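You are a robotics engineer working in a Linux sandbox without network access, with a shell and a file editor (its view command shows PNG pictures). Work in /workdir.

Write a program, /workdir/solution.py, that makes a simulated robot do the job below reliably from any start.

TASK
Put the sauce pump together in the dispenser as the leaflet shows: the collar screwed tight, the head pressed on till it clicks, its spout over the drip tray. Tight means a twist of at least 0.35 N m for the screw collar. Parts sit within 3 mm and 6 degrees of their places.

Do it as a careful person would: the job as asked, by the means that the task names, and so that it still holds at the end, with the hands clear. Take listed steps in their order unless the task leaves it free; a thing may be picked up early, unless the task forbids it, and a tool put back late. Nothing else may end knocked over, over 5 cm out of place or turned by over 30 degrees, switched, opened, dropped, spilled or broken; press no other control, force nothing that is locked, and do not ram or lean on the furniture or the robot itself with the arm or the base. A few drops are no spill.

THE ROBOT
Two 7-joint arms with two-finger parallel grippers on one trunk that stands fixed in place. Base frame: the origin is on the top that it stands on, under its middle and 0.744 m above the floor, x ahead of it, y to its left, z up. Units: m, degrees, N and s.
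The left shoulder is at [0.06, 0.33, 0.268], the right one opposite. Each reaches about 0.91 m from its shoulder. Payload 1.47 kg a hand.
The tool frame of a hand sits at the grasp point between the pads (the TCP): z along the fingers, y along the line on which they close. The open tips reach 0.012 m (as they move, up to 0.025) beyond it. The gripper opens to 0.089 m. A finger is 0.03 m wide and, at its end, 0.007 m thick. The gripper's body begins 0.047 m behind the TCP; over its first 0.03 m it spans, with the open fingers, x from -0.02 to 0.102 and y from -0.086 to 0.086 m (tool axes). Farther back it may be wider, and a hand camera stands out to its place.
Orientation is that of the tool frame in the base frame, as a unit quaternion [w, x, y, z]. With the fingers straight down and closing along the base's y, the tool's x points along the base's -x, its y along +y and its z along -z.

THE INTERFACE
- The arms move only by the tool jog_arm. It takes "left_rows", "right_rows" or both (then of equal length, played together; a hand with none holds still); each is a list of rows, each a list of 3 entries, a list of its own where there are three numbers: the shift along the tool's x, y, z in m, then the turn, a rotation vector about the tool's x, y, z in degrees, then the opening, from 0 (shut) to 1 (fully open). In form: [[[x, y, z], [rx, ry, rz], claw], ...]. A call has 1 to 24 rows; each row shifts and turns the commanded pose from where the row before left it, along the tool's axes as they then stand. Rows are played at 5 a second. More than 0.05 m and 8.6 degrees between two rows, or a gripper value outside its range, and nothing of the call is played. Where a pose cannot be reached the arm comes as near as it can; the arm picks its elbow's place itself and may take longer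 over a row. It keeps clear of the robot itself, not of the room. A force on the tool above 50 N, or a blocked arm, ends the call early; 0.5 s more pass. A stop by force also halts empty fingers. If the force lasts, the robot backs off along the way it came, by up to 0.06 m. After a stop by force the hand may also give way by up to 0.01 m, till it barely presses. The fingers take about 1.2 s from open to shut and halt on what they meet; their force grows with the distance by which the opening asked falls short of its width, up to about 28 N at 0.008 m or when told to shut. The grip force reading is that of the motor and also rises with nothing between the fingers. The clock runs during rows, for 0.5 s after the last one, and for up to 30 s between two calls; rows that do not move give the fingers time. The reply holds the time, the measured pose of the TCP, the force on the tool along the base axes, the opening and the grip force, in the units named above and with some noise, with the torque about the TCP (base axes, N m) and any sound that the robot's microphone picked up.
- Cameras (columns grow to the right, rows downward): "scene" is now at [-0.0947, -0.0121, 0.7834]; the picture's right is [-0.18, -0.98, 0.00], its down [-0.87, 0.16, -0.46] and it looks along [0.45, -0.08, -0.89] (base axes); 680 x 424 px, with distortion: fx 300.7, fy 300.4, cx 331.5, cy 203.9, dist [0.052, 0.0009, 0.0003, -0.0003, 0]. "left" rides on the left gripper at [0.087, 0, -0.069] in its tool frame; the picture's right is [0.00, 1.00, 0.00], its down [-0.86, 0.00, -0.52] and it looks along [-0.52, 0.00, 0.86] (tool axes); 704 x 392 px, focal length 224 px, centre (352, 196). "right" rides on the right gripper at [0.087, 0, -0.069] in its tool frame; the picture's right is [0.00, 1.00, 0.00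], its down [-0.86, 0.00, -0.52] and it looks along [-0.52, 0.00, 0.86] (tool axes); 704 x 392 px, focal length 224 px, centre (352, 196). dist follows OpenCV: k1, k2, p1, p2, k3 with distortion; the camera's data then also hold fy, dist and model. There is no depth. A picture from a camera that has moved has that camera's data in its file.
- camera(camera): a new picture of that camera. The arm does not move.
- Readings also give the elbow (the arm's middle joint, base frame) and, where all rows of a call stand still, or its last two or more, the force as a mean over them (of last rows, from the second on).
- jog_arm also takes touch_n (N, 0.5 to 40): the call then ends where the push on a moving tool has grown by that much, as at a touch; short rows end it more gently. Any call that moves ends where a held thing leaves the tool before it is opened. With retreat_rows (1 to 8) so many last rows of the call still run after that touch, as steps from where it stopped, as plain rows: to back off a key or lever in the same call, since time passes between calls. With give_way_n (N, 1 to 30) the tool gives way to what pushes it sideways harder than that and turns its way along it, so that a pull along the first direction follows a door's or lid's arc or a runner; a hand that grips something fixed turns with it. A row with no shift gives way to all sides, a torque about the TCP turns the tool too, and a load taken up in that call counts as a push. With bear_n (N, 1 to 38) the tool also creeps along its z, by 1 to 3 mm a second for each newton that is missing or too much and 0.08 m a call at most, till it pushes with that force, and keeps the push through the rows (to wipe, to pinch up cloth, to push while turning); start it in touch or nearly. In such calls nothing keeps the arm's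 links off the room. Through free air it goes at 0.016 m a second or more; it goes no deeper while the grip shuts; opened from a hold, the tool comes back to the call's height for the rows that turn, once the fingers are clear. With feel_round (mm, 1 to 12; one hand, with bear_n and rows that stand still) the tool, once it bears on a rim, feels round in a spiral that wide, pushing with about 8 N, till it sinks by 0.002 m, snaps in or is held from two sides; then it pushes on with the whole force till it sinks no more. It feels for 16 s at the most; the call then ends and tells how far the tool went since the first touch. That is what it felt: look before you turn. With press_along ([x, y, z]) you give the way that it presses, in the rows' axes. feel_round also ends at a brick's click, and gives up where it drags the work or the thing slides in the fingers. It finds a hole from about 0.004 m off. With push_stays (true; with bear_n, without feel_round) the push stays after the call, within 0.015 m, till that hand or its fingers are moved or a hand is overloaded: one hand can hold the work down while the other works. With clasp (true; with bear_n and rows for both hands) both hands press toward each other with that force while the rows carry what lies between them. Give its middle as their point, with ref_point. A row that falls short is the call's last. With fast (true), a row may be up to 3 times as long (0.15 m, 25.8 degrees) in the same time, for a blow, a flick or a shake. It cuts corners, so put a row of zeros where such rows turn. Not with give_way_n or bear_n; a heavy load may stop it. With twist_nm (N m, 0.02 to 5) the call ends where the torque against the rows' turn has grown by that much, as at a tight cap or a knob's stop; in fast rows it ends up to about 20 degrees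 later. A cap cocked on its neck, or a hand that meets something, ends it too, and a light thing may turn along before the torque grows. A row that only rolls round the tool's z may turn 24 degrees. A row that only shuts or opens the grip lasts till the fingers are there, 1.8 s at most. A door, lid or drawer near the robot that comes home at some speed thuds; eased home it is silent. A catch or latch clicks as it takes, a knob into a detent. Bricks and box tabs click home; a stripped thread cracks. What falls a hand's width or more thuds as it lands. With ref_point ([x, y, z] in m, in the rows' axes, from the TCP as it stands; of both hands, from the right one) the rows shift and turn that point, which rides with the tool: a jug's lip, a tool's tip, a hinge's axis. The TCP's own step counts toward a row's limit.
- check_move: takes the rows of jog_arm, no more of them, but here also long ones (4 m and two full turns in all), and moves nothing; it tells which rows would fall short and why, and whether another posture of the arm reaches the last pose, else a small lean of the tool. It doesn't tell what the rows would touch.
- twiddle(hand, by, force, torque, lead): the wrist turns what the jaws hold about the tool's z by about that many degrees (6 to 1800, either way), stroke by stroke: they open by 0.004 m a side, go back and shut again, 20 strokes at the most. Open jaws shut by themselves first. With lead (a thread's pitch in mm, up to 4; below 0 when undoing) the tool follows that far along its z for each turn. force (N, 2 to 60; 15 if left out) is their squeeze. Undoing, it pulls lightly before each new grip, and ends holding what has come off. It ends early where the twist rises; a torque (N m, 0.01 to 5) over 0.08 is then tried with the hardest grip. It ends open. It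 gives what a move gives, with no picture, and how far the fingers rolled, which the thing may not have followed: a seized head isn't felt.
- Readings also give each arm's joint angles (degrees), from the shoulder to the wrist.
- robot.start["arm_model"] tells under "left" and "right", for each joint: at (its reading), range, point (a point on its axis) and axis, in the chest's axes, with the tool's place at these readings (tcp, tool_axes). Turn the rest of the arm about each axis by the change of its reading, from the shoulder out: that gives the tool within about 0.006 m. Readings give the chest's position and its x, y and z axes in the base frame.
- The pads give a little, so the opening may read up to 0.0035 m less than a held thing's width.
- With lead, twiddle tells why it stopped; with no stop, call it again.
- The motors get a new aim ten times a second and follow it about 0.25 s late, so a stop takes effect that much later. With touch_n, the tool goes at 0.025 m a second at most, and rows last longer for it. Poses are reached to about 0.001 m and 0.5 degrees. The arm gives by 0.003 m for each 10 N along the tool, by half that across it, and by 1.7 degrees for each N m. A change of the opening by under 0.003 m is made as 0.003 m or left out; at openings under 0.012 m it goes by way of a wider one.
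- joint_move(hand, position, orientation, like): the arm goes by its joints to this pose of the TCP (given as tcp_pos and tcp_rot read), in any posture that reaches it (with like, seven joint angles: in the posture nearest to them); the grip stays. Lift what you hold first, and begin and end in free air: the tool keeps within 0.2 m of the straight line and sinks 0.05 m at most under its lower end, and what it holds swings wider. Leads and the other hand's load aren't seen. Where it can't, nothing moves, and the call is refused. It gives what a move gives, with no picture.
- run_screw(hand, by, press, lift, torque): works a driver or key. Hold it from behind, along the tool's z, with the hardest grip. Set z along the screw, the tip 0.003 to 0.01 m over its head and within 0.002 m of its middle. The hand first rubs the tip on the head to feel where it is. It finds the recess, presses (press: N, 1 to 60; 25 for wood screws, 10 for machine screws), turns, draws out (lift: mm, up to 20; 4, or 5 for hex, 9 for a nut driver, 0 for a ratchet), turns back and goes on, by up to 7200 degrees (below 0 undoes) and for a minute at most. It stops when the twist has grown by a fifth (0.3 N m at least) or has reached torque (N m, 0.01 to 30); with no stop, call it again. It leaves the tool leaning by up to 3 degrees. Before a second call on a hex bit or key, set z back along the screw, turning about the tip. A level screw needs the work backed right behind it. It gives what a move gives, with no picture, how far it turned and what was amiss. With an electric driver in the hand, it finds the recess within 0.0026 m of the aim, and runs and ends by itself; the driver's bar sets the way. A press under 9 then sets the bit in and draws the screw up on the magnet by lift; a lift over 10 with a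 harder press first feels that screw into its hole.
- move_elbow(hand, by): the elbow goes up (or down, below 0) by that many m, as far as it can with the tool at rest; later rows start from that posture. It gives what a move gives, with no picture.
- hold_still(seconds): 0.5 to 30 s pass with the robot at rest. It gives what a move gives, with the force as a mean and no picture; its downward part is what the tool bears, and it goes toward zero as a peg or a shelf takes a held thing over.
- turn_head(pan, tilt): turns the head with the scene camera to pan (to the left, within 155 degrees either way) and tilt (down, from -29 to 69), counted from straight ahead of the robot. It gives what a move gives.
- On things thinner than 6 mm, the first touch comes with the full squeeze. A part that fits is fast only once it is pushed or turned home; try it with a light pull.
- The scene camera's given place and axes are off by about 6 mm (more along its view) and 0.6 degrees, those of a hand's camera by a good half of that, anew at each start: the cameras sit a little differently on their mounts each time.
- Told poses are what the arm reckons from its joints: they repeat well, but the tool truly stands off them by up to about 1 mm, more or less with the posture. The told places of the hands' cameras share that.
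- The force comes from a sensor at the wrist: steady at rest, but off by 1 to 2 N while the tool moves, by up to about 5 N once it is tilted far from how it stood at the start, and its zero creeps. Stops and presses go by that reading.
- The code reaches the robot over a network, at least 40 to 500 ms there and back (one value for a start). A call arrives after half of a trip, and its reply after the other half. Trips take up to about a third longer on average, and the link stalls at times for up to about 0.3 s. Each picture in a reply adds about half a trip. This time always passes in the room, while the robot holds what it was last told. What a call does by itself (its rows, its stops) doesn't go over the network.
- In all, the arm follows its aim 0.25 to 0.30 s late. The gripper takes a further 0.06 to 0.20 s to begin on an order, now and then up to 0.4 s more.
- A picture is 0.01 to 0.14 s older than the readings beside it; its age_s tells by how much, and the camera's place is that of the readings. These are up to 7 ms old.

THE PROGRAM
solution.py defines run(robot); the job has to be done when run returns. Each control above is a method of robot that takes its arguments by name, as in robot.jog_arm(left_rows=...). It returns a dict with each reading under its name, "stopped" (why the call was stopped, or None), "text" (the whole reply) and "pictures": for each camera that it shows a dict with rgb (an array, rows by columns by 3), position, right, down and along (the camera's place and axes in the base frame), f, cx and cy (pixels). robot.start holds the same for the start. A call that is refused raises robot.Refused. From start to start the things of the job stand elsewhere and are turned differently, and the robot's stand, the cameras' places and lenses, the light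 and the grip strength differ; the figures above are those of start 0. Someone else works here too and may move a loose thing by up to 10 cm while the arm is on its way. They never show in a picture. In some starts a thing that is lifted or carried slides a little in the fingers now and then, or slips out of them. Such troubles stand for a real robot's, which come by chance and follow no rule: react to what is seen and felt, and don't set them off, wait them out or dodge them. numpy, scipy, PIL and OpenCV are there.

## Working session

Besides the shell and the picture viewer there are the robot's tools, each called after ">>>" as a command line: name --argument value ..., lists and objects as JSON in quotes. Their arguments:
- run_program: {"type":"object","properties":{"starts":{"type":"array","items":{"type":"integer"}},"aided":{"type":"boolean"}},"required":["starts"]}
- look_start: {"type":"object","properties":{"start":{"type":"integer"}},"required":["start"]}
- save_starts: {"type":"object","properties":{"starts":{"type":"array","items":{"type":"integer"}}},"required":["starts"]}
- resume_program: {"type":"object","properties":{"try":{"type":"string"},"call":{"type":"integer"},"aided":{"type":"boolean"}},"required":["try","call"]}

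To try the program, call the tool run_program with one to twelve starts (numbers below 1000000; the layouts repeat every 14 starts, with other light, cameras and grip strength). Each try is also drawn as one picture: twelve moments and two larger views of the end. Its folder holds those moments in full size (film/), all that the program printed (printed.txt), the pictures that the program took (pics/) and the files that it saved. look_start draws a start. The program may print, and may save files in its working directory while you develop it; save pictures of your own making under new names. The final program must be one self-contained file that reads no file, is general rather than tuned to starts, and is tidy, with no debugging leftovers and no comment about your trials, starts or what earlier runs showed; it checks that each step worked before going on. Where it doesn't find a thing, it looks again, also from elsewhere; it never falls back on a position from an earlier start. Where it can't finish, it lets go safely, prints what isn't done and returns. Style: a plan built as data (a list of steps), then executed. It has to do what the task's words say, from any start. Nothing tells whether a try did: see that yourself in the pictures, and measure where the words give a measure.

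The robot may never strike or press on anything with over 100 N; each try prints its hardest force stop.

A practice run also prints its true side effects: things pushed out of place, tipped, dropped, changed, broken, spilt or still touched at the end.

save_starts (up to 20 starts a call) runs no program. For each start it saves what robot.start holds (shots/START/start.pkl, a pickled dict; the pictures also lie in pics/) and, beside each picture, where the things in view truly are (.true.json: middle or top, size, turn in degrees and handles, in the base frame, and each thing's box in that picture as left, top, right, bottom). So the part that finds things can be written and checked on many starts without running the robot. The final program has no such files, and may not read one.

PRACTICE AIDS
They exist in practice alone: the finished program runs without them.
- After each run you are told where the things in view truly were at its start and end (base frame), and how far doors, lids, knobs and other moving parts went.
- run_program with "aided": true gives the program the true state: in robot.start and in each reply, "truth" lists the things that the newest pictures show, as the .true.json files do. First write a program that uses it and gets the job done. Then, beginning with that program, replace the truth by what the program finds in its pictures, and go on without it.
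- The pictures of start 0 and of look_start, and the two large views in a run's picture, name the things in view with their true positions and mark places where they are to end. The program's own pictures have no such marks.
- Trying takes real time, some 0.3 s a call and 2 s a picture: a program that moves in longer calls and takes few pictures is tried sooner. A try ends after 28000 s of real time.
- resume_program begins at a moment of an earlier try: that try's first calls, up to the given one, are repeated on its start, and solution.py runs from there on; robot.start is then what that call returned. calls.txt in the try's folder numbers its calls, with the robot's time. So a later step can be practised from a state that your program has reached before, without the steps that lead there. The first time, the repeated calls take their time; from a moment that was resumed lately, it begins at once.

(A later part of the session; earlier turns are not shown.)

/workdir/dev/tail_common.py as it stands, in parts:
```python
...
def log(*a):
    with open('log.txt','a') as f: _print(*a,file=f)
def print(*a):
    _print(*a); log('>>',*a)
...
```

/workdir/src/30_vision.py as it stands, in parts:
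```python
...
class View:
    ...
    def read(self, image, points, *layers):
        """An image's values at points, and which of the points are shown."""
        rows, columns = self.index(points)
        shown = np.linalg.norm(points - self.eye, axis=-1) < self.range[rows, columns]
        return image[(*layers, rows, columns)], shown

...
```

>>> run_program --starts '[262,266,267,268,269,270,271,272,273,274,275,276]' --aided true

```text
start 262: the program ran to its end; ended at 521 s after 364 calls; force stops 0; side effects: none; picture: runs/043_start262/film.png
truly, at the start (base frame, m): pump barrel middle [0.141, -0.22, 0.051], turned -19.0 degrees; valve ball middle [0.188, -0.034, 0.004], turned -7.0 degrees; pump spring middle [0.236, 0.133, 0.018], turned 12.0 degrees; pump plunger middle [0.107, -0.079, 0.03], turned 105.0 degrees; portion ring middle [0.294, -0.325, 0.004], turned 12.0 degrees; screw collar middle [0.4, -0.23, 0.011], turned 149.0 degrees; pump head middle [0.471, -0.393, 0.012], turned -32.0 degrees; sauce pump leaflet middle [0.508, 0.052, 0.13], turned -42.0 degrees
truly, at the end (base frame, m): portion ring middle [0.283, -0.098, 0.135], turned 22.0 degrees; screw collar middle [0.282, -0.098, 0.114], turned -16.0 degrees; pump head middle [0.255, -0.119, 0.174], turned -52.0 degrees; sauce pump leaflet middle [0.508, 0.052, 0.13], turned -42.0 degrees
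Trying to screw the collar tight on the neck: the collar has slipped out of the fingers.
The pump is put together.

start 266: the program ran to its end; ended at 782 s after 407 calls; force stops 1, the hardest at 50 N; side effects: st ball on the floor; picture: runs/043_start266/film.png
truly, at the start (base frame, m): pump barrel middle [0.212, 0.294, 0.049], turned 155.0 degrees; valve ball middle [0.214, -0.119, 0.01], turned 26.0 degrees; pump spring middle [0.304, -0.215, 0.017], turned -61.0 degrees; pump plunger middle [0.199, -0.37, 0.028], turned -49.0 degrees; portion ring middle [0.243, -0.406, 0.003], turned 4.0 degrees; screw collar middle [0.441, -0.43, 0.01], turned 79.0 degrees; pump head middle [0.349, -0.343, 0.01], turned 7.0 degrees; sauce pump leaflet middle [0.6, -0.043, 0.128], turned -82.0 degrees
truly, at the end (base frame, m): portion ring middle [0.308, -0.079, 0.133], turned 150.0 degrees; screw collar middle [0.308, -0.079, 0.112], turned -34.0 degrees; pump head middle [0.275, -0.087, 0.172], turned -76.0 degrees
Trying to drop the ball into the barrel: the ball has slipped out of the fingers.
Trying to drop the ball into the barrel: I cannot find the ball.
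The pump is put together.

start 267: the program ran to its end; ended at 500 s after 330 calls; force stops 0; side effects: none; picture: runs/043_start267/film.png
truly, at the start (base frame, m): pump barrel middle [0.322, -0.002, 0.045], turned 49.0 degrees; valve ball middle [0.063, 0.141, -0.001], turned 152.0 degrees; pump spring middle [0.155, -0.144, 0.013], turned -136.0 degrees; pump plunger middle [0.439, -0.334, 0.024], turned -117.0 degrees; portion ring middle [0.517, -0.478, -0.001], turned -9.0 degrees; screw collar middle [0.332, -0.342, 0.006], turned -148.0 degrees; pump head middle [0.566, -0.292, 0.006], turned -7.0 degrees; sauce pump leaflet middle [0.637, -0.068, 0.124], turned -55.0 degrees
truly, at the end (base frame, m): pump plunger middle [0.333, -0.175, 0.133], turned -86.0 degrees; portion ring middle [0.333, -0.175, 0.13], turned 38.0 degrees; screw collar middle [0.333, -0.175, 0.109], turned -63.0 degrees; pump head middle [0.304, -0.194, 0.169], turned -57.0 degrees
The pump is put together.

start 268: the program ran to its end; ended at 533 s after 341 calls; force stops 0; side effects: none; picture: runs/043_start268/film.png
truly, at the start (base frame, m): pump barrel middle [0.097, -0.216, 0.05], turned 106.0 degrees; valve ball middle [0.347, -0.143, 0.006], turned 6.0 degrees; pump spring middle [0.482, -0.212, 0.017], turned -70.0 degrees; pump plunger middle [0.176, -0.286, 0.029], turned -111.0 degrees; portion ring middle [0.419, -0.384, 0.003], turned -172.0 degrees; screw collar middle [0.492, -0.337, 0.01], turned 30.0 degrees; pump head middle [0.555, -0.466, 0.011], turned -60.0 degrees; sauce pump leaflet middle [0.535, 0.056, 0.129], turned -53.0 degrees; drying stand middle [0.163, -0.062, 0.027], turned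 -46.0 degrees
truly, at the end (base frame, m): pump plunger middle [0.359, -0.214, 0.138], turned -68.0 degrees; portion ring middle [0.359, -0.214, 0.134], turned -143.0 degrees; screw collar middle [0.359, -0.214, 0.113], turned -146.0 degrees; pump head middle [0.334, -0.238, 0.174], turned -45.0 degrees; sauce pump leaflet middle [0.535, 0.056, 0.129], turned -53.0 degrees
Trying to press the head on till it clicks: the head is not where it was.
The pump is put together.

start 269: the program ran to its end; ended at 1558 s after 909 calls; force stops 0; side effects: none; picture: runs/043_start269/film.png
truly, at the start (base frame, m): pump barrel middle [0.252, -0.211, 0.044], turned -60.0 degrees; pump spring middle [0.551, -0.18, 0.011], turned 118.0 degrees; pump plunger middle [0.47, -0.092, 0.023], turned -166.0 degrees; portion ring middle [0.419, -0.477, -0.003], turned -17.0 degrees; screw collar middle [0.327, -0.387, 0.004], turned 115.0 degrees; pump head middle [0.652, -0.255, 0.005], turned 124.0 degrees; sauce pump leaflet middle [0.545, 0.081, 0.123], turned -41.0 degrees; drying stand middle [0.19, -0.088, 0.021], turned -37.0 degrees
truly, at the end (base frame, m): pump plunger middle [0.408, -0.205, 0.132], turned -173.0 degrees; portion ring middle [0.407, -0.205, 0.128], turned 36.0 degrees; screw collar middle [0.407, -0.206, 0.107], turned -20.0 degrees; pump head middle [0.432, -0.2, 0.136], turned -138.0 degrees; sauce pump leaflet middle [0.545, 0.081, 0.123], turned -41.0 degrees
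Trying to press the head on till it clicks: the head does not show on the pump.
Parking the left arm: there is no free way for the left arm.
Trying to press the head on till it clicks: I cannot find the head.
Trying to press the head on till it clicks: the head does not show on the pump.
Trying to press the head on till it clicks: the head does not show on the pump.
Trying to press the head on till it clicks: I cannot find the head.
Trying to press the head on till it clicks: I cannot find the head.
Trying to press the head on till it clicks: I cannot find the head.
Trying to press the head on till it clicks: there is no free way for the left arm.
Trying to press the head on till it clicks: I cannot find the head.
Trying to press the head on till it clicks: I cannot find the head.
Not done: press the head on till it clicks; point the spout over the drip tray; take the hands clear.

start 270: the program ran to its end; ended at 426 s after 287 calls; force stops 0; side effects: none; picture: runs/043_start270/film.png
truly, at the start (base frame, m): pump barrel middle [0.281, -0.149, 0.046], turned 128.0 degrees; valve ball middle [0.396, 0.025, -0.001], turned 69.0 degrees; pump spring middle [0.419, -0.243, 0.013], turned -110.0 degrees; pump plunger middle [0.668, -0.075, 0.025], turned -165.0 degrees; portion ring middle [0.692, -0.199, -0.001], turned -39.0 degrees; screw collar middle [0.553, -0.333, 0.006], turned -47.0 degrees; pump head middle [0.684, -0.321, 0.007], turned 21.0 degrees; sauce pump leaflet middle [0.437, 0.159, 0.125], turned -5.0 degrees; drying stand middle [0.248, -0.063, 0.023], turned -11.0 degrees
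truly, at the end (base frame, m): pump barrel middle [0.495, -0.073, 0.066], turned 149.0 degrees; valve ball middle [0.495, -0.073, 0.051], turned 75.0 degrees; pump spring middle [0.496, -0.073, 0.08], turned -85.0 degrees; pump plunger middle [0.495, -0.073, 0.134], turned -165.0 degrees; portion ring middle [0.495, -0.074, 0.13], turned -20.0 degrees; screw collar middle [0.496, -0.074, 0.109], turned 147.0 degrees; pump head middle [0.488, -0.108, 0.169], turned -11.0 degrees
The pump is put together.

start 271: the program ran to its end; ended at 432 s after 303 calls; force stops 0; side effects: none; picture: runs/043_start271/film.png
truly, at the start (base frame, m): pump barrel middle [0.77, 0.054, 0.049], turned -138.0 degrees; pump spring middle [0.657, 0.1, 0.017], turned 137.0 degrees; pump plunger middle [0.317, 0.311, 0.028], turned 123.0 degrees; portion ring middle [0.371, 0.109, 0.003], turned 8.0 degrees; screw collar middle [0.429, 0.353, 0.01], turned -113.0 degrees; pump head middle [0.229, 0.135, 0.01], turned -35.0 degrees; sauce pump leaflet middle [0.505, -0.102, 0.128], turned -171.0 degrees
truly, at the end (base frame, m): pump plunger middle [0.519, 0.13, 0.137], turned 106.0 degrees; portion ring middle [0.518, 0.131, 0.133], turned -9.0 degrees; screw collar middle [0.519, 0.131, 0.112], turned 59.0 degrees; pump head middle [0.511, 0.164, 0.172], turned -167.0 degrees; sauce pump leaflet middle [0.505, -0.102, 0.128], turned -171.0 degrees
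Parking the left arm: the left arm was stopped on its way: refused: it found no way there; nothing moved.
Trying to screw the collar tight on the neck: the collar has moved.
The pump is put together.

start 272: the program ran to its end; ended at 483 s after 265 calls; force stops 0; side effects: none; picture: runs/043_start272/film.png
truly, at the start (base frame, m): pump barrel middle [0.584, 0.22, 0.046], turned 135.0 degrees; valve ball middle [0.647, 0.403, 0.0], turned 126.0 degrees; pump spring middle [0.205, 0.223, 0.003], turned 53.0 degrees; pump plunger middle [0.12, 0.097, 0.025], turned -47.0 degrees; portion ring middle [0.359, 0.318, 0.0], turned -147.0 degrees; screw collar middle [0.06, -0.16, 0.007], turned 30.0 degrees; pump head middle [0.026, 0.133, 0.007], turned -106.0 degrees; sauce pump leaflet middle [0.573, -0.039, 0.125], turned -127.0 degrees; drying stand middle [0.523, 0.291, 0.024], turned -147.0 degrees
truly, at the end (base frame, m): pump barrel middle [0.336, 0.129, 0.066], turned 108.0 degrees; pump spring middle [0.139, 0.314, 0.003], turned 17.0 degrees; pump plunger middle [0.12, 0.097, 0.025], turned -47.0 degrees; portion ring middle [0.359, 0.318, 0.0], turned -147.0 degrees; screw collar middle [0.06, -0.16, 0.007], turned 30.0 degrees; pump head middle [0.026, 0.133, 0.007], turned -106.0 degrees; drying stand middle [0.523, 0.291, 0.024], turned -147.0 degrees
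Trying to put the spring into the barrel: the spring has slipped out of the fingers.
Trying to put the spring into the barrel: the right arm was stopped on its way: refused: it found no way there; nothing moved.
Trying to put the spring into the barrel: the right arm was stopped on its way: refused: it found no way there; nothing moved.
Trying to put the spring into the barrel: the right arm was stopped on its way: refused: it found no way there; nothing moved.
Trying to put the spring into the barrel: the spring has moved.
Trying to put the spring into the barrel: the fingers did not get down to the spring.
Trying to put the spring into the barrel: the fingers did not get down to the spring.
Trying to put the spring into the barrel: the fingers did not get down to the spring.
Trying to put the spring into the barrel: the fingers did not get down to the spring.
Trying to put the spring into the barrel: the fingers did not get down to the spring.
Not done: put the spring into the barrel; push the plunger into the barrel; screw the collar tight on the neck; slide the portion ring onto the stem; press the head on till it clicks; point the spout over the drip tray; take the hands clear.

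start 273: the program ran to its end; ended at 595 s after 335 calls; force stops 0; side effects: none; picture: runs/043_start273/film.png
truly, at the start (base frame, m): pump barrel middle [0.799, 0.279, 0.048], turned -146.0 degrees; valve ball middle [0.471, 0.263, 0.001], turned -62.0 degrees; pump spring middle [0.353, 0.217, 0.005], turned 163.0 degrees; pump plunger middle [0.384, 0.238, 0.027], turned 92.0 degrees; portion ring middle [0.312, 0.284, 0.001], turned 119.0 degrees; screw collar middle [0.185, 0.148, 0.008], turned -128.0 degrees; pump head middle [0.18, -0.028, 0.009], turned -109.0 degrees; sauce pump leaflet middle [0.549, -0.136, 0.127], turned -168.0 degrees
truly, at the end (base frame, m): portion ring middle [0.409, 0.079, 0.132], turned 117.0 degrees; screw collar middle [0.409, 0.079, 0.111], turned 0.0 degrees; pump head middle [0.401, 0.112, 0.171], turned -168.0 degrees; sauce pump leaflet middle [0.549, -0.136, 0.127], turned -168.0 degrees
Trying to put the spring into the barrel: the spring has slipped out of the fingers.
Trying to put the spring into the barrel: there is no free way for the left arm.
Trying to put the spring into the barrel: there is no free way for the left arm.
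Trying to put the spring into the barrel: there is no free way for the left arm.
Trying to press the head on till it clicks: the head has moved.
The pump is put together.

start 274: the program ran to its end; ended at 572 s after 324 calls; force stops 0; side effects: none; picture: runs/043_start274/film.png
truly, at the start (base frame, m): pump barrel middle [0.201, -0.155, 0.056], turned 37.0 degrees; valve ball middle [0.456, -0.175, 0.001], turned -16.0 degrees; pump spring middle [0.514, -0.263, 0.015], turned 38.0 degrees; pump plunger middle [0.822, -0.258, 0.027], turned -100.0 degrees; portion ring middle [0.627, -0.277, 0.001], turned -7.0 degrees; screw collar middle [0.753, -0.276, 0.008], turned 163.0 degrees; pump head middle [0.776, -0.119, 0.009], turned -163.0 degrees; drying stand middle [0.299, -0.165, 0.025], turned 9.0 degrees; sauce pump leaflet middle [0.707, 0.183, 0.127], turned -18.0 degrees
truly, at the end (base frame, m): pump barrel middle [0.576, -0.082, 0.068], turned 77.0 degrees; valve ball middle [0.576, -0.082, 0.053], turned 33.0 degrees; portion ring middle [0.576, -0.082, 0.132], turned 16.0 degrees; screw collar middle [0.576, -0.082, 0.111], turned -1.0 degrees; pump head middle [0.571, -0.116, 0.172], turned -7.0 degrees
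The pump is put together.

start 275: the program ran to its end; ended at 1412 s after 707 calls; force stops 0; side effects: none; picture: runs/043_start275/film.png
truly, at the start (base frame, m): pump barrel middle [0.306, 0.258, 0.061], turned 32.0 degrees; valve ball middle [0.366, 0.43, 0.007], turned -65.0 degrees; pump spring middle [0.451, 0.276, 0.021], turned -69.0 degrees; pump plunger middle [-0.099, -0.116, 0.032], turned -71.0 degrees; portion ring middle [0.064, 0.221, 0.007], turned -55.0 degrees; screw collar middle [0.203, 0.35, 0.014], turned 158.0 degrees; pump head middle [0.125, -0.02, 0.014], turned 31.0 degrees; sauce pump leaflet middle [0.501, 0.031, 0.132], turned -139.0 degrees; drying stand middle [0.39, 0.318, 0.031], turned -130.0 degrees
truly, at the end (base frame, m): pump plunger middle [0.245, 0.145, 0.141], turned -144.0 degrees; portion ring middle [0.245, 0.145, 0.138], turned 21.0 degrees; screw collar middle [0.244, 0.145, 0.117], turned 26.0 degrees; pump head middle [0.134, 0.002, 0.014], turned -144.0 degrees; sauce pump leaflet middle [0.501, 0.031, 0.132], turned -139.0 degrees; drying stand middle [0.39, 0.318, 0.031], turned -130.0 degrees
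Trying to push the plunger into the barrel: there is no free way for the right arm.
Trying to press the head on till it clicks: the head has slipped out of the fingers.
Trying to press the head on till it clicks: I cannot find the head.
Trying to press the head on till it clicks: I cannot find the head.
Trying to press the head on till it clicks: no hand can take the head where it lies.
Trying to press the head on till it clicks: no hand can take the head where it lies.
Trying to press the head on till it clicks: no hand can take the head where it lies.
Trying to press the head on till it clicks: no hand can take the head where it lies.
Trying to press the head on till it clicks: no hand can take the head where it lies.
Trying to press the head on till it clicks: no hand can take the head where it lies.
Trying to press the head on till it clicks: no hand can take the head where it lies.
Not done: press the head on till it clicks; point the spout over the drip tray; take the hands clear.

start 276: the program ran to its end; ended at 461 s after 330 calls; force stops 0; side effects: none; picture: runs/043_start276/film.png
truly, at the start (base frame, m): pump barrel middle [0.141, -0.22, 0.051], turned -19.0 degrees; valve ball middle [0.188, -0.034, 0.004], turned -7.0 degrees; pump spring middle [0.236, 0.133, 0.018], turned 12.0 degrees; pump plunger middle [0.107, -0.079, 0.03], turned 105.0 degrees; portion ring middle [0.294, -0.325, 0.004], turned 12.0 degrees; screw collar middle [0.4, -0.23, 0.011], turned 149.0 degrees; pump head middle [0.471, -0.393, 0.012], turned -32.0 degrees; sauce pump leaflet middle [0.508, 0.052, 0.13], turned -42.0 degrees; drying stand middle [0.106, 0.076, 0.028], turned -53.0 degrees
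truly, at the end (base frame, m): pump plunger middle [0.282, -0.098, 0.138], turned 127.0 degrees; portion ring middle [0.283, -0.098, 0.135], turned 20.0 degrees; screw collar middle [0.282, -0.098, 0.114], turned -67.0 degrees; pump head middle [0.255, -0.119, 0.174], turned -52.0 degrees; sauce pump leaflet middle [0.508, 0.052, 0.13], turned -42.0 degrees
The pump is put together.
```

```bash
cd /workdir; awk '/DONE put the barrel/{p=1} p' runs/043_start266/log.txt | grep -v "travel\|sought" | awk '/DONE put the spring/{exit} 1' | cut -c1-200 | awk '/picture/{n++; if(n>6 && n<36) next} 1' | head -70; grep -n "passed its limit" runs/043_start266/log.txt | cut -c1-200
```

```text
DONE put the barrel into the dispenser's neck t=138
errand ball left True 2.7 tilt 0 lean 0 [ 71.   8.  -0. 124.   0.  48. -79.] [ 59.   5.   0. 120.   0.  56. -77.]
   picture 12 left pick ball t=152 cpu=36
   review ball 0.72 [-0.4  0.6 -0.4] ('err', [0.0, -0.8, -0.9], 'lean 0.0/127', '')
   glide [-0.5  0.6 74.3] off [ 0.3  0.8 -1.2] [-0.1 -0.3  0.2] F [-0.7  0.2 -0.3] q [ 70.  17.   1. 127.  -1.  36. -78.]  
   picture 13 left pick ball t=156 cpu=36
   review spring 0.59 [ 1.   1.  -0.4] ('err', [1.0, 0.0, -1.9], 'lean 0.0/0', '')
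   review ball 0.69 [0.6 0.4 0. ] ('err', [0.6, -0.4, -0.9], 'lean 0.0/127', '')
   glide [-0.1 -0.4 10.3] off [-0.1 -0.3  0.4] [-0.1  0.2 -0.3] F [-0.1  0.  -0.2] q [ 70.  18.   1. 127.  -0.  35. -79.]  
   glide [-0.3  0.2 15.7] off [ 0.2 -0.7  3.5] [-0.1 -0.3  0.1] F [-0.4  0.4  0.9] q [ 70.  20.   1. 127.  -1.  33. -78.] stopped in row 1 (left hand): the force on the tool changed  
   gripped ball 0.0139 27.9 [-0.4  0.2  0.8]
   picture 14 left grip ball t=163 cpu=36
   glide [ -0.  -0. -12.] off [-0.2  0.3 -0.2] [-0. -0. -0.] F [-0.2  0.  -0.3] q [ 70.  18.   1. 127.  -1.  34. -78.]  
   glide [ -0.3  -0.3 -88. ] off [ 0.9  0.8 -0.2] [-0. -0. -0.] F [-0.3 -0.1 -0.1] q [ 69.   8.   2. 124.  -1.  48. -78.]  
   HEARD thud
   lost at [ 0.2929 -0.0898  0.1696] stopped (left hand): the held thing left the tool; the commanded pose is now the measured one 0.0
>> Trying to drop the ball into the barrel: the ball has slipped out of the fingers.
   HEARD thud, thud, thud, thud
   picture 15 left check ball t=175 cpu=37
   dispenser [-0.1 -0.5 -0.1] [0.138]
   inspect ball 0.01 ('err', [725.4, 387.3, 790.0], 'lean 0.0/124', '')
   picture 16 left check ball t=185 cpu=38
   dispenser [-0.2  1.   0.4] [0.3531]
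   inspect ball 0.15 ('err', [725.2, 388.3, 790.4], 'lean 0.0/124', '')
   picture 17 right check ball t=198 cpu=38
   dispenser [-0.4  0.1  0.4] [0.2555]
   inspect ball 0.03 ('err', [724.8, 388.4, 790.8], 'lean 0.0/124', '')
>> Trying to drop the ball into the barrel: I cannot find the ball.
   dispenser [-0.  -0.3 -0.4] [0.1593]
   inspect ball 0.02 ('err', [724.8, 388.2, 790.4], 'lean 0.0/124', '')
   dispenser [ 1.1 -0.9  0.1] [0.3746]
   inspect ball 0.22 ('err', [725.9, 387.3, 790.5], 'lean 0.0/124', '')
DONE drop the ball into the barrel t=352
errand spring left True 2.3 tilt 0 lean 0 [ 66.  29.  -0.  91.   0.  60. -24.] [ 59.   3.   0. 117.   0.  60. -17.]
   review spring 0.63 [1.4 1.6 0.1] ('err', [1.4, 0.6, -1.5], 'lean 0.0/0', '')
   glide [-1.7 -1.9 73.7] off [-0.3 -0.2  0.1] [-0.  -0.3  0. ] F [-0.3 -0.1  0.6] q [ 67.  34.  -1.  96.   0.  50. -24.]  
   review spring 0.68 [-0.8  0.   0. ] ('err', [0.6, 0.6, -1.5], 'lean 0.0/0', '')
   glide [ 0.9  0.8 10.8] off [ 0.5 -0.9  0.3] [0.1 0.2 0.1] F [-0.2  0.3 -0.2] q [ 66.  35.  -1.  95.   1.  50. -25.]  
   glide [-0.9  0.4 15.5] off [ 0.1  0.3 -0.1] [0.1 0.2 0. ] F [0.1 0.2 0. ] q [ 66.  37.  -1.  96.   1.  48. -25.]  
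   gripped spring 0.0215 28.2 [ 0.3  0.5 -0.5]
   glide [ -0.   -0.1 -12. ] off [-0.1 -0.4  0.2] [-0.1 -0.1 -0. ] F [ 0.   0.3 -0.3] q [ 66.  35.  -1.  96.   0.  48. -24.]  
   glide [  0.   -0.5 -88. ] off [-0.3  0.4 -0.6] [0.2 0.2 0. ] F [ 0.1  0.6 -0.3] q [ 66.  28.  -0.  92.  -0.  60. -24.]  
   in hand ('err', [-0.4, -0.1, 1.0], 'lean 0.3/0', '') 0.0215
   dispenser [-0.1  0.8  0. ] [0.4783]
   glide [-0.7  0.2 26. ] off [ 0.  -0.2 -0.1] [ 0.1 -0.1 -0.1] F [ 0.   0.4 -0.4] q [ 56.   4.   3. 120.  -1.  56. -16.]  
   glide [-0.1  0.2 31.7] off [-0.1  0.1 -0.4] [ 0.1 -0.1  0.4] F [0.3 0.1 0.3] q [ 56.   7.   3. 122.  -1.  51. -16.]  
   lowered to 0.0963 of 0.09663020582167609 0.112
   glide [ -0.1  -0.3 -58.2] off [-0.4  0.2  0. ] [0. 0. 0.] F [ 0.1  0.3 -0.1] q [ 56.   3.   3. 117.  -1.  60. -16.]  
   dispenser [-0.2 -1.  -0.3] [0.1856]
   inspect spring 0.41 ('err', [-0.4, -0.9, -1.8], 'lean 0.0/0', '')
430:   push [ -3.5   5.6 -22. ] 0.0056 of 0.0067 [-0.4  0.4  2. ] [-0.02  0.    0.  ] [0.1 0.7] 1.2 stopped in row 1 (left hand): the force on the tool passed its limit at 50 N (the readings are from 
```

```bash
cd /workdir; awk '/DONE slide/{p=1} p' runs/043_start269/log.txt | grep -v "travel\|sought" | cut -c1-200 | head -60
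```

```text
DONE slide the portion ring onto the stem t=364
errand head right True 1.3 tilt 0 lean 0 [  6.  24.  -0. 101.  -0.  54. -48.] [ 20. -19.   0. 135.  -0.  64. 127.]
   picture 40 right pick head t=370 cpu=49
   review head 0.5 [-1.3  0.8 -1.2] ('err', [0.6, -0.1, -2.1], 'lean 0.0/0', 'yaw -0')
   glide [-0.4 -1.3 76.1] off [ 0.4 -0.1  0.6] [ 0.1  0.1 -0.1] F [-0.5 -0.1  0.1] q [  4.  31.   1. 104.  -1.  45. -47.]  
   picture 41 right pick head t=372 cpu=49
   review head 0.46 [-0.4 -1.   0.2] ('err', [0.2, -1.0, -1.9], 'lean 0.0/0', 'yaw -0')
   glide [-0.7  0.3 11.2] off [ 0.4 -0.  -0.9] [-0.1  0.1  0.2] F [-0.4 -0.2  0.1] q [  4.  32.   2. 105.  -1.  43. -48.]  
   glide [-0.2 -0.3 13.4] off [-0.3 -0.3  0.1] [ 0.3 -0.4  0.2] F [-0.2  0.1  0.2] q [  4.  33.   2. 106.  -1.  40. -48.]  
   gripped head 0.0356 27.5 [-0.1 -0.1  0.5]
   picture 42 right grip head t=376 cpu=49
   glide [  0.1   0.  -12. ] off [-0.7  0.3  0.5] [-0.2  0.1 -0. ] F [-0.5 -0.2 -0.1] q [  4.  32.   2. 106.  -1.  42. -48.]  
   glide [  0.7   0.2 -88. ] off [ 0.4  0.3 -1.1] [ 0.  0. -0.] F [-0.4  0.  -0.2] q [  4.  24.   2. 102.  -1.  53. -48.]  
   picture 43 right hand head t=385 cpu=49
   in hand ('err', [-1.0, 0.2, 1.2], 'lean 0.4/1', 'yaw 0') 0.0356
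   dispenser [-0.4 -1.4  0.6] [0.4275]
   glide [ 1.3 -0.3 25.2] off [ 0.1 -0.5 -0.1] [ 0.1 -0.2 -0.1] F [-0.5 -0.5  0.2] q [ 19. -18.   1. 139.   0.  60. 126.]  
   glide [-0.6  0.2 17.4] off [ 0.9 -0.4 12.7] [ 0.1 -0.  -0.1] F [-0.2 -0.1  0.3] q [ 18. -17.   1. 139.   0.  59. 126.] stopped in row 1 (right hand): the force on the tool changed 
   lowered to 0.1707 of 0.158 0.174
   push [ 0.  0. -2.] 0.0001 of 0.0107 [-1.4 -0.9  3.6] [ 0.06 -0.03  0.  ] [-0.2  0.6] 0.4 None 
   push [-0.5 -0.6 -4. ] 0.0001 of 0.0107 [-0.7 -0.3  6.7] [ 0.09 -0.04 -0.01] [-0.3  0.5] 0.3 None 
   push [-0.7 -0.8 -6. ] 0.0002 of 0.0107 [-1.9 -0.5 10.1] [0.07 0.   0.  ] [-0.1  0.5] 0.3 None 
   push [-1.4 -1.2 -8. ] 0.0002 of 0.0107 [-0.7  0.1 12.9] [ 0.1  -0.04 -0.01] [-0.1  0.4] 0.3 None 
   push [ -1.6  -1.3 -10. ] 0.0002 of 0.0107 [-2.3 -0.4 16.7] [0.09 0.03 0.  ] [0.  0.4] 0.3 None 
   push [ -2.6  -1.6 -12. ] 0.0002 of 0.0107 [-1.7 -0.1 19.7] [0.14 0.01 0.  ] [-0.1  0.3] 0.5 None 
   push [ -3.2  -1.7 -14. ] 0.0003 of 0.0107 [-3.1 -0.4 23. ] [0.17 0.08 0.01] [0.1 0.2] 0.6 None 
   glide [  0.3   0.  -30.1] off [-0.3  0.2 -0.1] [ 0.1 -0.1  0. ] F [-0.3 -0.1 -0.2] q [ 18. -19.   2. 135.   0.  64. 126.]  
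   picture 44 right check head t=399 cpu=50
   dispenser [ 0.4 -0.2 -0.2] [0.4368]
   inspect head 0.03 ([-2.5, 4.3, -4.0], [0.0, -0.0, -92.0]) ('err', [-5.9, 44.8, 26.2], 'lean 0.0/78', 'yaw -126')
   picture 45 right check head t=407 cpu=52
   dispenser [-1.1  1.8  0.1] [0.4184]
   inspect head 0.11 ([-1.3, 4.8, 16.0], [0.0, -0.0, 86.0]) ('err', [45.7, 1.2, 46.3], 'lean 0.0/78', 'yaw 52')
   picture 46 right check head t=413 cpu=53
   dispenser [-0.3 -1.1  0.6] [0.438]
   inspect head 0.07 ([4.8, 1.3, 15.5], [-0.0, -0.0, 88.0]) ('err', [39.7, -1.8, 46.4], 'lean 0.0/78', 'yaw 54')
>> Trying to press the head on till it clicks: the head does not show on the pump.
   picture 47 right check head t=417 cpu=55
   dispenser [-0.3  0.1  0.2] [0.4572]
   inspect head 0.13 ([5.0, -0.0, 16.0], [0.0, 0.0, 88.0]) ('err', [38.2, -1.0, 47.1], 'lean 0.0/78', 'yaw 54')
   picture 48 right check head t=424 cpu=56
   dispenser [ 1.8  0.6 -0.6] [0.4675]
   inspect head 0.02 ([4.8, 1.3, -4.0], [0.0, 0.0, -70.0]) ('err', [-18.7, 30.6, 26.5], 'lean 0.0/78', 'yaw -104')
   picture 49 right check head t=430 cpu=58
   dispenser [-0.1 -1.1 -0.1] [0.442]
   inspect head 0.04 ([-1.3, 4.8, -3.0], [0.0, 0.0, -92.0]) ('err', [-6.2, 43.9, 27.4], 'lean 0.0/78', 'yaw -126')
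   picture 50 right check head t=434 cpu=60
   picture 51 right check head t=441 cpu=62
   picture 52 right check head t=448 cpu=65
   picture 53 right check head t=454 cpu=68
   picture 54 right check head t=463 cpu=71
   picture 55 right check head t=472 cpu=75
   picture 56 right check head t=482 cpu=79
   picture 57 right check head t=492 cpu=83
   picture 58 left check head t=503 cpu=87
   picture 59 right check head t=517 cpu=91
   picture 60 right check head t=527 cpu=95
   picture 61 right check head t=538 cpu=99
   picture 62 left check head t=546 cpu=103
   picture 63 right check head t=556 cpu=108
```

```bash
cd /workdir; cat > dev/t73.py <<'E'
import glob,re
for d in sorted(glob.glob('runs/0[3-9]*')):
    try: L=open(d+'/log.txt').read().split('\n')
    except: continue
    for i,l in enumerate(L):
        if l.startswith('errand head') and 'True' in l:
            low=None; P=[]; click=False; ih=''; insp=''
            for m in L[i+1:]:
                if m.startswith('errand') or m.startswith('>>'): break
                if 'in hand' in m: ih=m.split("'err', ")[-1][:18]
                if 'lowered to' in m: low=m.split()[2]
                if m.startswith('   push'): 
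                    g=re.findall(r'\[([^\]]*)\]',m); P.append((float(m.split(']')[1].split()[0]),float(g[1].split()[2])))
                if 'HEARD' in m and ('snap' in m or 'click' in m): click=True
                if 'inspect head' in m: insp=m.split('lean')[-1][:9]; break
            if low: print(d[5:8],d.split('start')[1],l.split()[2][0],'t'+l.split()[6],low,'F%.0f'%max([p[1] for p in P]+[0]),'gone %.1f'%(P[-1][0]*1000) if P else '','CLICK' if click else '-----',insp,end=' | ')
E
python dev/t73.py
```

```text
033 152 r t20 0.1722 F15 gone 11.0 CLICK  0.0/1',  | 033 154 l t0 0.1662 F23 gone 2.4 -----  0.0/0',  | 033 169 l t0 0.1681 F24 gone 3.6 -----  0.0/0',  | 033 171 r t0 0.1689 F25 gone 4.6 -----  0.0/0',  | 033 173 r t0 0.17 F23 gone 4.9 -----  0.0/1',  | 034 174 r t0 0.1682 F24 gone 4.5 -----  0.0/0',  | 034 175 l t0 0.1694 F23 gone 5.1 -----  0.0/0',  | 034 176 r t0 0.169 F21 gone 10.0 CLICK  0.0/0',  | 034 177 l t10 0.1693 F23 gone 4.7 -----  0.0/0',  | 034 178 r t0 0.1691 F20 gone 10.1 CLICK  0.0/0',  | 034 179 r t0 0.1663 F19 gone 5.9 CLICK  0.0/1',  | 034 180 r t10 0.1685 F21 gone 9.4 CLICK  0.0/0',  | 034 181 l t0 0.1683 F23 gone 4.2 -----  0.0/0',  | 034 183 r t0 0.1715 F16 gone 11.2 CLICK  0.0/0',  | 034 184 r t0 0.1676 F20 gone 8.6 CLICK  0.0/0',  | 034 187 r t0 0.1687 F20 gone 7.7 CLICK  0.0/0',  | 035 174 r t0 0.1684 F24 gone 4.6 -----  0.0/0',  | 035 181 l t0 0.1716 F22 gone 7.0 -----  0.0/0',  | 036 185 r t0 0.1668 F20 gone 7.0 CLICK  0.0/0',  | 036 188 l t20 0.1665 F22 gone 1.8 -----  0.0/0',  | 037 240 r t0 0.168 F22 gone 9.2 CLICK  0.0/0',  | 037 241 r t0 0.166 F21 gone 6.6 CLICK  0.0/0',  | 037 242 r t0 0.1683 F22 gone 4.8 -----  0.0/0',  | 037 243 r t0 0.1679 F22 gone 8.6 CLICK  0.0/1',  | 037 244 r t0 0.1687 F24 gone 4.7 -----  0.0/0',  | 037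 245 l t0 0.1665 F20 gone 6.2 CLICK  0.0/0',  | 037 247 l t10 0.1694 F16 gone 9.0 CLICK  0.0/1',  | 037 248 r t0 0.1661 F23 gone 2.0 -----  0.0/1',  | 037 249 r t0 0.1694 F24 gone 5.1 -----  0.0/0',  | 037 250 r t10 0.1658 F20 gone 5.5 CLICK  0.0/0',  | 041 246 r t0 0.1677 F20 gone 8.2 CLICK  0.0/0',  | 042 252 l t0 0.169 F24 gone 4.9 -----  0.0/0',  | 042 253 r t0 0.1686 F21 gone 9.7 CLICK  0.0/0',  | 042 254 r t0 0.1669 F18 gone 6.1 CLICK  0.0/1',  | 042 255 r t0 0.1698 F23 gone 3.9 -----  0.0/8',  | 042 257 r t0 0.1689 F20 gone 9.7 CLICK  0.0/1',  | 042 258 r t0 0.1661 F24 gone 2.5 -----  0.0/0',  | 042 259 l t0 0.1684 F20 gone 9.1 CLICK  0.0/1',  | 042 260 r t0 0.1681 F23 gone 4.5 -----  0.0/1',  | 042 261 l t0 0.1696 F17 gone 10.0 CLICK  0.0/0',  | 042 262 r t0 0.1682 F24 gone 4.6 -----  0.0/1',  | 042 264 r t10 0.1653 F18 gone 5.3 CLICK  0.0/1',  | 042 265 l t0 0.1664 F20 gone 6.7 CLICK  0.0/0',  | 043 262 r t0 0.1682 F22 gone 4.1 -----  0.0/0',  | 043 266 l t0 0.1685 F22 gone 4.7 -----  0.0/1',  | 043 267 r t0 0.1661 F22 gone 1.7 -----  0.0/0',  | 043 268 r t0 0.1673 F20 gone 7.3 CLICK  0.0/0',  | 043 269 r t0 0.1707 F23 gone 0.3 -----  0.0/78', | 043 269 r t20 0.1721 F23 gone 0.1 -----  0.0/0',  | 043 269 r t0 0.1715 F23 gone 0.2 -----  0.0/82', | 043 270 r t0 0.1682 F17 gone 8.3 CLICK  0.0/0',  | 043 271 r t0 0.1691 F17 gone 9.5 CLICK  0.0/0',  | 043 273 l t0 0.1673 F21 gone 8.0 CLICK  0.0/0',  | 043 274 r t0 0.1667 F20 gone 7.5 CLICK  0.0/1',  | 043 276 r t0 0.168 F23 gone 3.9 -----  0.0/0',  | 
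```

```bash
cd /workdir; awk '/DONE slide/{p=1} p' runs/043_start269/log.txt | grep -v "travel\|sought\|picture\|glide\|dispenser \[" | cut -c1-170 | sed -n '24,72p'; grep "in hand\|calibrate" runs/043_start269/log.txt | cut -c1-190
```

```text
   inspect head 0.03 ([-0.0, -1.0, -3.5], [0.0, -0.0, 76.0]) ('err', [125.6, -204.3, 160.4], 'lean 0.0/81', 'yaw -100')
   inspect head 0.04 ([0.8, -2.9, -3.0], [-0.0, 0.0, -90.0]) ('err', [74.5, -158.6, 161.0], 'lean 0.0/81', 'yaw 94')
   inspect head 0.03 ([-1.0, -0.3, -4.0], [0.0, 0.0, 88.0]) ('err', [131.2, -200.3, 160.4], 'lean 0.0/81', 'yaw -88')
errand head right True 8.1 tilt 20 lean 82 [   2.   43.   34.   96.   10.  101. -146.] [ 11.  -7.  -0. 122.  13.  81.  36.]
   review head 0.3 [-0.3 -1.7 -0.1] ('err', [-0.5, -0.1, -0.7], 'lean 82.0/81', 'yaw 43')
   review head 0.3 [-0.1  0.4  0.1] ('err', [-0.1, 0.3, -0.7], 'lean 82.0/81', 'yaw 42')
   gripped head 0.0356 28.5 [ 0.  -0.1  0.2]
   in hand ('err', [-0.5, -0.7, 0.5], 'lean 0.3/1', 'yaw -0') 0.0356
   lowered to 0.1721 of 0.158 0.174
   push [ 0.  0. -2.] 0.0 of 0.0121 [-1.6 -0.5  4.7] [0.01 0.07 0.  ] [0.1 0. ] 20.2 None 
   push [-0.7 -0.2 -4. ] 0.0 of 0.0121 [-1.5 -1.3  8.2] [0.01 0.1  0.01] [0.1 0.1] 20.2 None 
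   push [-1.3 -0.8 -6. ] 0.0 of 0.0121 [-2.  -0.4 12. ] [0.1  0.18 0.  ] [ 0.3 -0.1] 20.1 None 
   push [-2.2 -0.9 -8. ] 0.0001 of 0.0121 [-1.   0.3 14.8] [ 0.16  0.15 -0.01] [ 0.3 -0.5] 20.1 None 
   push [ -2.7  -0.6 -10. ] 0.0002 of 0.0121 [-1.4 -1.  18.6] [0.11 0.17 0.  ] [ 0.4 -0.4] 20.1 None 
   push [ -3.4  -0.9 -12. ] 0.0001 of 0.0121 [-1.1 -0.6 22.6] [0.17 0.11 0.  ] [ 0.4 -0.7] 19.9 None 
   HEARD thud
   inspect head 0.02 ([-2.9, -0.7, -4.0], [0.0, 0.0, -92.0]) ('err', [-134.9, 181.7, 157.1], 'lean 0.0/0', 'yaw 171')
   inspect head 0.03 ([-3.0, 0.0, -4.0], [-0.0, -0.0, 86.0]) ('err', [-82.6, 136.6, 157.8], 'lean 0.0/0', 'yaw -11')
   inspect head 0.04 ([0.5, -1.9, -4.0], [0.0, -0.0, -90.0]) ('err', [-139.0, 177.4, 157.5], 'lean 0.0/0', 'yaw 173')
>> Trying to press the head on till it clicks: the head does not show on the pump.
   inspect head 0.04 ([0.3, -1.0, -4.0], [0.0, 0.0, -94.0]) ('err', [-136.5, 179.0, 157.5], 'lean 0.0/0', 'yaw 169')
   inspect head 0.03 ([-0.0, -3.0, -4.0], [0.0, 0.0, -94.0]) ('err', [-138.0, 182.0, 157.5], 'lean 0.0/0', 'yaw 169')
   inspect head 0.03 ([-0.0, 0.0, -4.0], [-0.0, -0.0, 88.0]) ('err', [-83.8, 135.1, 157.8], 'lean 0.0/0', 'yaw -9')
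errand head right True 1.3 tilt 0 lean 0 [ -2.   0.  -0. 134.  -0.  46.   7.] [ 20. -20.   0. 136.  -0.  64. 127.]
   review head 0.46 [-0.5  1.   0. ] ('err', [0.4, -0.1, -1.2], 'lean 0.0/0', 'yaw 0')
   review head 0.41 [-0.5 -0.1  0.1] ('err', [-0.1, 0.0, -1.1], 'lean 0.0/0', 'yaw 1')
   gripped head 0.036 27.9 [-0.2 -0.1 -0.1]
   in hand ('err', [-0.0, 0.4, 0.8], 'lean 0.3/0', 'yaw -0') 0.036
   lowered to 0.1715 of 0.158 0.174
   push [ 0.  0. -2.] 0.0 of 0.0115 [-1.4 -0.7  4. ] [0.02 0.01 0.  ] [0.2 0. ] 0.5 None 
   push [-0.6 -0.3 -4. ] 0.0 of 0.0115 [-0.7 -0.1  6.6] [0.03 0.01 0.  ] [ 0.2 -0.1] 0.3 None 
   push [-1.  -0.3 -6. ] 0.0001 of 0.0115 [-2.2 -0.5 10.4] [0.03 0.05 0.  ] [ 0.3 -0.1] 0.3 None 
   push [-2.  -0.5 -8. ] 0.0001 of 0.0115 [-1.9 -1.5 13.7] [0.   0.04 0.01] [0.3 0.1] 0.2 None 
   push [ -2.8  -1.1 -10. ] 0.0001 of 0.0115 [-0.7 -1.2 16.5] [0.04 0.03 0.  ] [0.1 0. ] 0.4 None 
   push [ -3.1  -1.6 -12. ] 0.0001 of 0.0115 [-1.4  0.1 19.7] [0.13 0.06 0.  ] [ 0.1 -0.1] 0.4 None 
   push [ -3.7  -1.5 -14. ] 0.0002 of 0.0115 [-1.1 -0.7 22.8] [0.09 0.04 0.  ] [ 0.  -0.1] 0.7 None 
   inspect head 0.03 ([-2.0, 3.5, -3.5], [0.0, 0.0, -86.0]) ('err', [-48.7, 11.5, 26.6], 'lean 0.0/82', 'yaw 15')
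   inspect head 0.01 ([1.2, -4.8, -4.0], [0.0, -0.0, -118.0]) ('err', [-44.4, 27.6, 26.3], 'lean 0.0/82', 'yaw -17')
   inspect head 0.05 ([-2.9, -0.8, -2.5], [-0.0, 0.0, 88.0]) ('err', [2.5, -25.1, 28.3], 'lean 0.0/82', 'yaw -171')
>> Trying to press the head on till it clicks: the head does not show on the pump.
   inspect head 0.04 ([-5.0, 0.0, -3.5], [0.0, -0.0, 92.0]) ('err', [6.5, -21.9, 27.3], 'lean 0.0/82', 'yaw -167')
   inspect head 0.02 ([-2.9, -0.8, -3.0], [-0.0, 0.0, -92.0]) ('err', [-49.8, 18.6, 27.0], 'lean 0.0/82', 'yaw 9')
   inspect head 0.04 ([-0.5, 1.9, -4.0], [-0.0, 0.0, -94.0]) ('err', [-48.6, 14.5, 26.1], 'lean 0.0/82', 'yaw 7')
>> Trying to press the head on till it clicks: I cannot find the head.
   inspect head 0.04 ([0.0, 5.0, -3.5], [0.0, -0.0, -92.0]) ('err', [-47.1, 11.3, 27.1], 'lean 0.0/82', 'yaw 9')
   inspect head 0.01 ([-1.3, -4.8, -4.0], [0.0, -0.0, 68.0]) ('err', [-9.5, -30.9, 26.1], 'lean 0.0/82', 'yaw 169')
   inspect head 0.03 ([4.8, -1.3, -3.5], [-0.0, -0.0, 86.0]) ('err', [-2.9, -31.4, 27.2], 'lean 0.0/82', 'yaw -173')
>> Trying to press the head on till it clicks: I cannot find the head.
   inspect head 0.04 ([1.0, -1.7, -4.0], [0.0, -0.0, -88.0]) ('err', [-54.3, 12.5, 26.5], 'lean 0.0/82', 'yaw 13')
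   calibrate left ([4.1, -1.5, -4.0], [-0.41, 0.08, -0.16]) ([406.9, -207.8, -7.4], [0.0, -0.0, -126.58]) [0.574]
   calibrate left ([5.0, -1.4, -4.0], [-0.34, -0.3, -0.2]) ([407.7, -206.9, -7.9], [0.0, 0.0, -126.75]) [0.5978]
   calibrate left ([5.0, -1.4, -4.0], [-0.34, -0.32, -0.19]) ([407.7, -206.9, -7.9], [0.0, 0.0, -126.77]) [0.597]
DONE calibrate the left hand's camera t=16
   calibrate right ([1.1, -2.4, -6.9], [0.13, 0.04, 0.12]) ([408.1, -205.8, -8.5], [0.0, 0.0, -126.64]) [0.5487]
   calibrate right ([1.2, -2.3, -6.9], [0.2, 0.01, 0.12]) ([408.5, -206.1, -7.4], [0.0, 0.0, -126.77]) [0.5666]
   calibrate right ([1.5, -2.5, -6.8], [0.04, -0.09, 0.2]) ([407.8, -205.9, -7.4], [-0.0, 0.0, -126.82]) [0.5751]
DONE calibrate the right hand's camera t=33
   in hand ('err', [1.0, -0.6, 0.2], 'lean 0.2/0', '') 0.0388
   in hand ('err', [-0.3, 0.1, 1.3], 'lean 0.1/0', '') 0.014
   in hand ('err', [-0.0, -0.4, 2.1], 'lean 0.2/0', '') 0.0216
   in hand ('err', [-0.5, -0.2, 0.2], 'lean 0.2/0', '') 0.012
   in hand ('err', [-0.4, 0.2, 1.5], 'lean 0.3/0', '') 0.0516
   in hand ('err', [0.3, -0.3, 0.5], 'lean 0.1/0', '') 0.0248
   in hand ('err', [-1.0, 0.2, 1.2], 'lean 0.4/1', 'yaw 0') 0.0356
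   in hand ('err', [-0.5, -0.7, 0.5], 'lean 0.3/1', 'yaw -0') 0.0356
   in hand ('err', [-0.0, 0.4, 0.8], 'lean 0.3/0', 'yaw -0') 0.036
```

```bash
cd /workdir; awk '/DONE drop the ball/{p=1} p' runs/043_start272/log.txt | grep -v "picture\|dispenser \[" | grep -v "travel.*None$" | cut -c1-215 | head -64
```

```text
DONE drop the ball into the barrel t=165
errand spring right False 8.6 tilt 90 lean 90 [ 74.  25.   0. 102.  -0.  53. -69.] [ 45.   5.   0. 130.  -0.  45.  10.]
   review plunger 0.45 [-0.6  0.8 -0.6] ('err', [-0.6, 0.3, -0.5], 'lean 0.0/0', '')
   review spring 0.67 [ 0.4 -1.4 -0.8] ('err', [-0.6, 0.0, -0.3], 'lean 90.0/90', '')
   glide [-0.9 -0.2 70.5] off [ 0.2 -0.   0.1] [ 0.  -0.3  0.3] F [-0.6  0.4  0.8] q [ 74.  31.   0. 105.  -0.  44. -70.]  
   review portion ring 0.54 [ 0.5  0.6 -0.3] ('err', [0.4, 0.6, -1.2], 'lean 0.0/0', '')
   review spring 0.67 [-0.   0.4  0. ] ('err', [-0.6, 0.4, -0.3], 'lean 90.0/90', '')
   glide [ 0.5 -0.1 11. ] off [0.1 0.  0. ] [ 0.1  0.2 -0.1] F [-0.4  0.2  0.6] q [ 74.  32.   0. 105.   0.  43. -69.]  
   glide [ 0.  -0.1 19.2] off [-0.2  0.7  0.4] [ 0.  -0.3  0. ] F [-0.9  0.3  1.6] q [ 74.  34.   0. 105.  -0.  40. -69.]  
   gripped spring 0.0218 28.5 [-0.4  0.1  3. ]
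   glide [ -0.   0. -12.] off [-0.5 -1.3 -1.6] [-0.1 -0.1 -0. ] F [-0.4  0.1  0.3] q [ 74.  33.   0. 106.  -0.  42. -69.]  
   HEARD thud
   glide [ -0.3   0.1 -88. ] off [0.2 0.3 0.9] [ 0.1 -0.   0. ] F [-0.6  0.5  0.4] q [ 75.  24.  -1. 103.   0.  53. -69.]  thud
   lost at [0.2048 0.2228 0.1013] stopped (right hand): the held thing left the tool; the commanded pose is now the measured one 0.0
>> Trying to put the spring into the barrel: the spring has slipped out of the fingers.
   sought spring 0 0.15 [0.318  0.252  0.0158]
   sought spring 90 0.25 [0.1458 0.3004 0.0027]
   sought spring 0 0.11 [0.141  0.303  0.0128]
   sought spring 90 0.34 [0.139  0.315  0.0027]
   sought spring 0 0.14 [0.144  0.306  0.0128]
   sought spring 90 0.34 [0.139  0.315  0.0027]
   sought spring 0 0.09 [0.321  0.213  0.0208]
   sought spring 90 0.29 [0.15   0.3146 0.0027]
   sought spring 0 0.11 [ 0.375  -0.204   0.0128]
   sought spring 90 0.29 [0.15   0.3146 0.0027]
   sought spring 0 0.15 [ 0.039  -0.099   0.0128]
   sought spring 90 0.29 [0.15   0.3146 0.0027]
   sought spring 0 0.15 [ 0.039  -0.099   0.0128]
   sought spring 90 0.29 [0.15   0.3146 0.0027]
   sought spring 0 0.15 [ 0.039  -0.099   0.0128]
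   sought spring 90 0.29 [0.15   0.3146 0.0027]
   sought spring 0 0.15 [ 0.039  -0.099   0.0128]
   sought spring 90 0.29 [0.15   0.3146 0.0027]
   sought spring 0 0.12 [-0.078  -0.135   0.0128]
   sought spring 90 0.29 [0.15   0.3146 0.0027]
   sought spring 0 0.12 [-0.078  -0.135   0.0128]
   sought spring 90 0.29 [0.15   0.3146 0.0027]
   sought spring 0 0.2 [0.5032 0.6186 0.0128]
   sought spring 90 0.29 [0.15   0.3146 0.0027]
   sought spring 0 0.2 [0.5032 0.6186 0.0128]
   sought spring 90 0.29 [0.15   0.3146 0.0027]
   sought spring 0 0.2 [0.5032 0.6186 0.0128]
   sought spring 90 0.29 [0.15   0.3146 0.0027]
   sought spring 0 0.2 [0.5032 0.6186 0.0128]
   sought spring 90 0.29 [0.15   0.3146 0.0027]
errand spring right False 10.5 tilt 90 lean 90 [72. 42. -1. 77. 34. 66. 72.] [ 45.   7.   0. 126.  -0.  47.  97.]
   travel right [72. 42. -1. 77. 34. 66. 72.] [-11.1 -22.8   3.2  22.8 -12.1  -1.8  -7.8] refused: it found no way there; nothing moved
>> Trying to put the spring into the barrel: the right arm was stopped on its way: refused: it found no way there; nothing moved.
errand spring right False 11.0 tilt 90 lean 90 [50. 46. 32. 78.  9. 61. 85.] [ 45.   7.   0. 126.  -0.  47.  97.]
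   travel right [50. 46. 32. 78.  9. 61. 85.] [  5.6 -19.8 -31.8   5.7  12.1  14.5 -24.5] refused: it found no way there; nothing moved
>> Trying to put the spring into the barrel: the right arm was stopped on its way: refused: it found no way there; nothing moved.
errand spring right False 11.6 tilt 90 lean 90 [ 32.  63.  65.  77. -27.  64. 104.] [  41.    7.   -3.  127.   21.   48. -104.]
   travel right [ 32.  63.  65.  77. -27.  64. 104.] [ 11.6 -18.7 -32.5   1.4  23.6   7.7 -21. ] refused: it found no way there; nothing moved
>> Trying to put the spring into the barrel: the right arm was stopped on its way: refused: it found no way there; nothing moved.
errand spring right False 11.8 tilt 90 lean 90 [ 93.  47. -33.  75.  56.  77.  63.] [  41.    7.   -3.  127.   21.   48. -104.]
   review spring 0.49 [-5.2 -1.6  0. ] ('err', [5.8, -1.0, -0.3], 'lean 90.0/90', '')
   glide [30.2  1.8 61.8] off [ 3.5  0.2 47.9] [ 0.1  0.1 -3.3] F [-1.   1.   0.5] q [ 93.  50. -34.  75.  57.  76.  60.]  
   review spring 0.59 [-2.4  0.6  0. ] ('err', [3.4, -0.4, -0.3], 'lean 90.0/90', '')
>> Trying to put the spring into the barrel: the spring has moved.
   glide [-10.2  -0.  -17.6] off [-0.1  0.6 -0.7] [0. 0. 0.] F [-0.9  0.8  0.7] q [ 93.  48. -34.  74.  56.  78.  62.]  
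errand spring right False 7.0 tilt 90 lean 90 [ 84.  60. -31.  51.  52.  94.  53.] [  45.    7.    0.  126.   -0.   47. -139.]
   review spring 0.67 [-3.   1.4  0. ] ('err', [0.4, 1.0, -0.3], 'lean 90.0/90', '')
   glide [20.1 -2.5 68.2] off [10.5 -1.2 45. ] [-0.   0.2  0.4] F [-1.1  0.5  0.7] q [ 84.  59. -29.  54.  51.  90.  52.]  
   review spring 0.7 [ 0.  -0.4  0. ] ('err', [0.4, 0.6, -0.3], 'lean 90.0/90', '')
```

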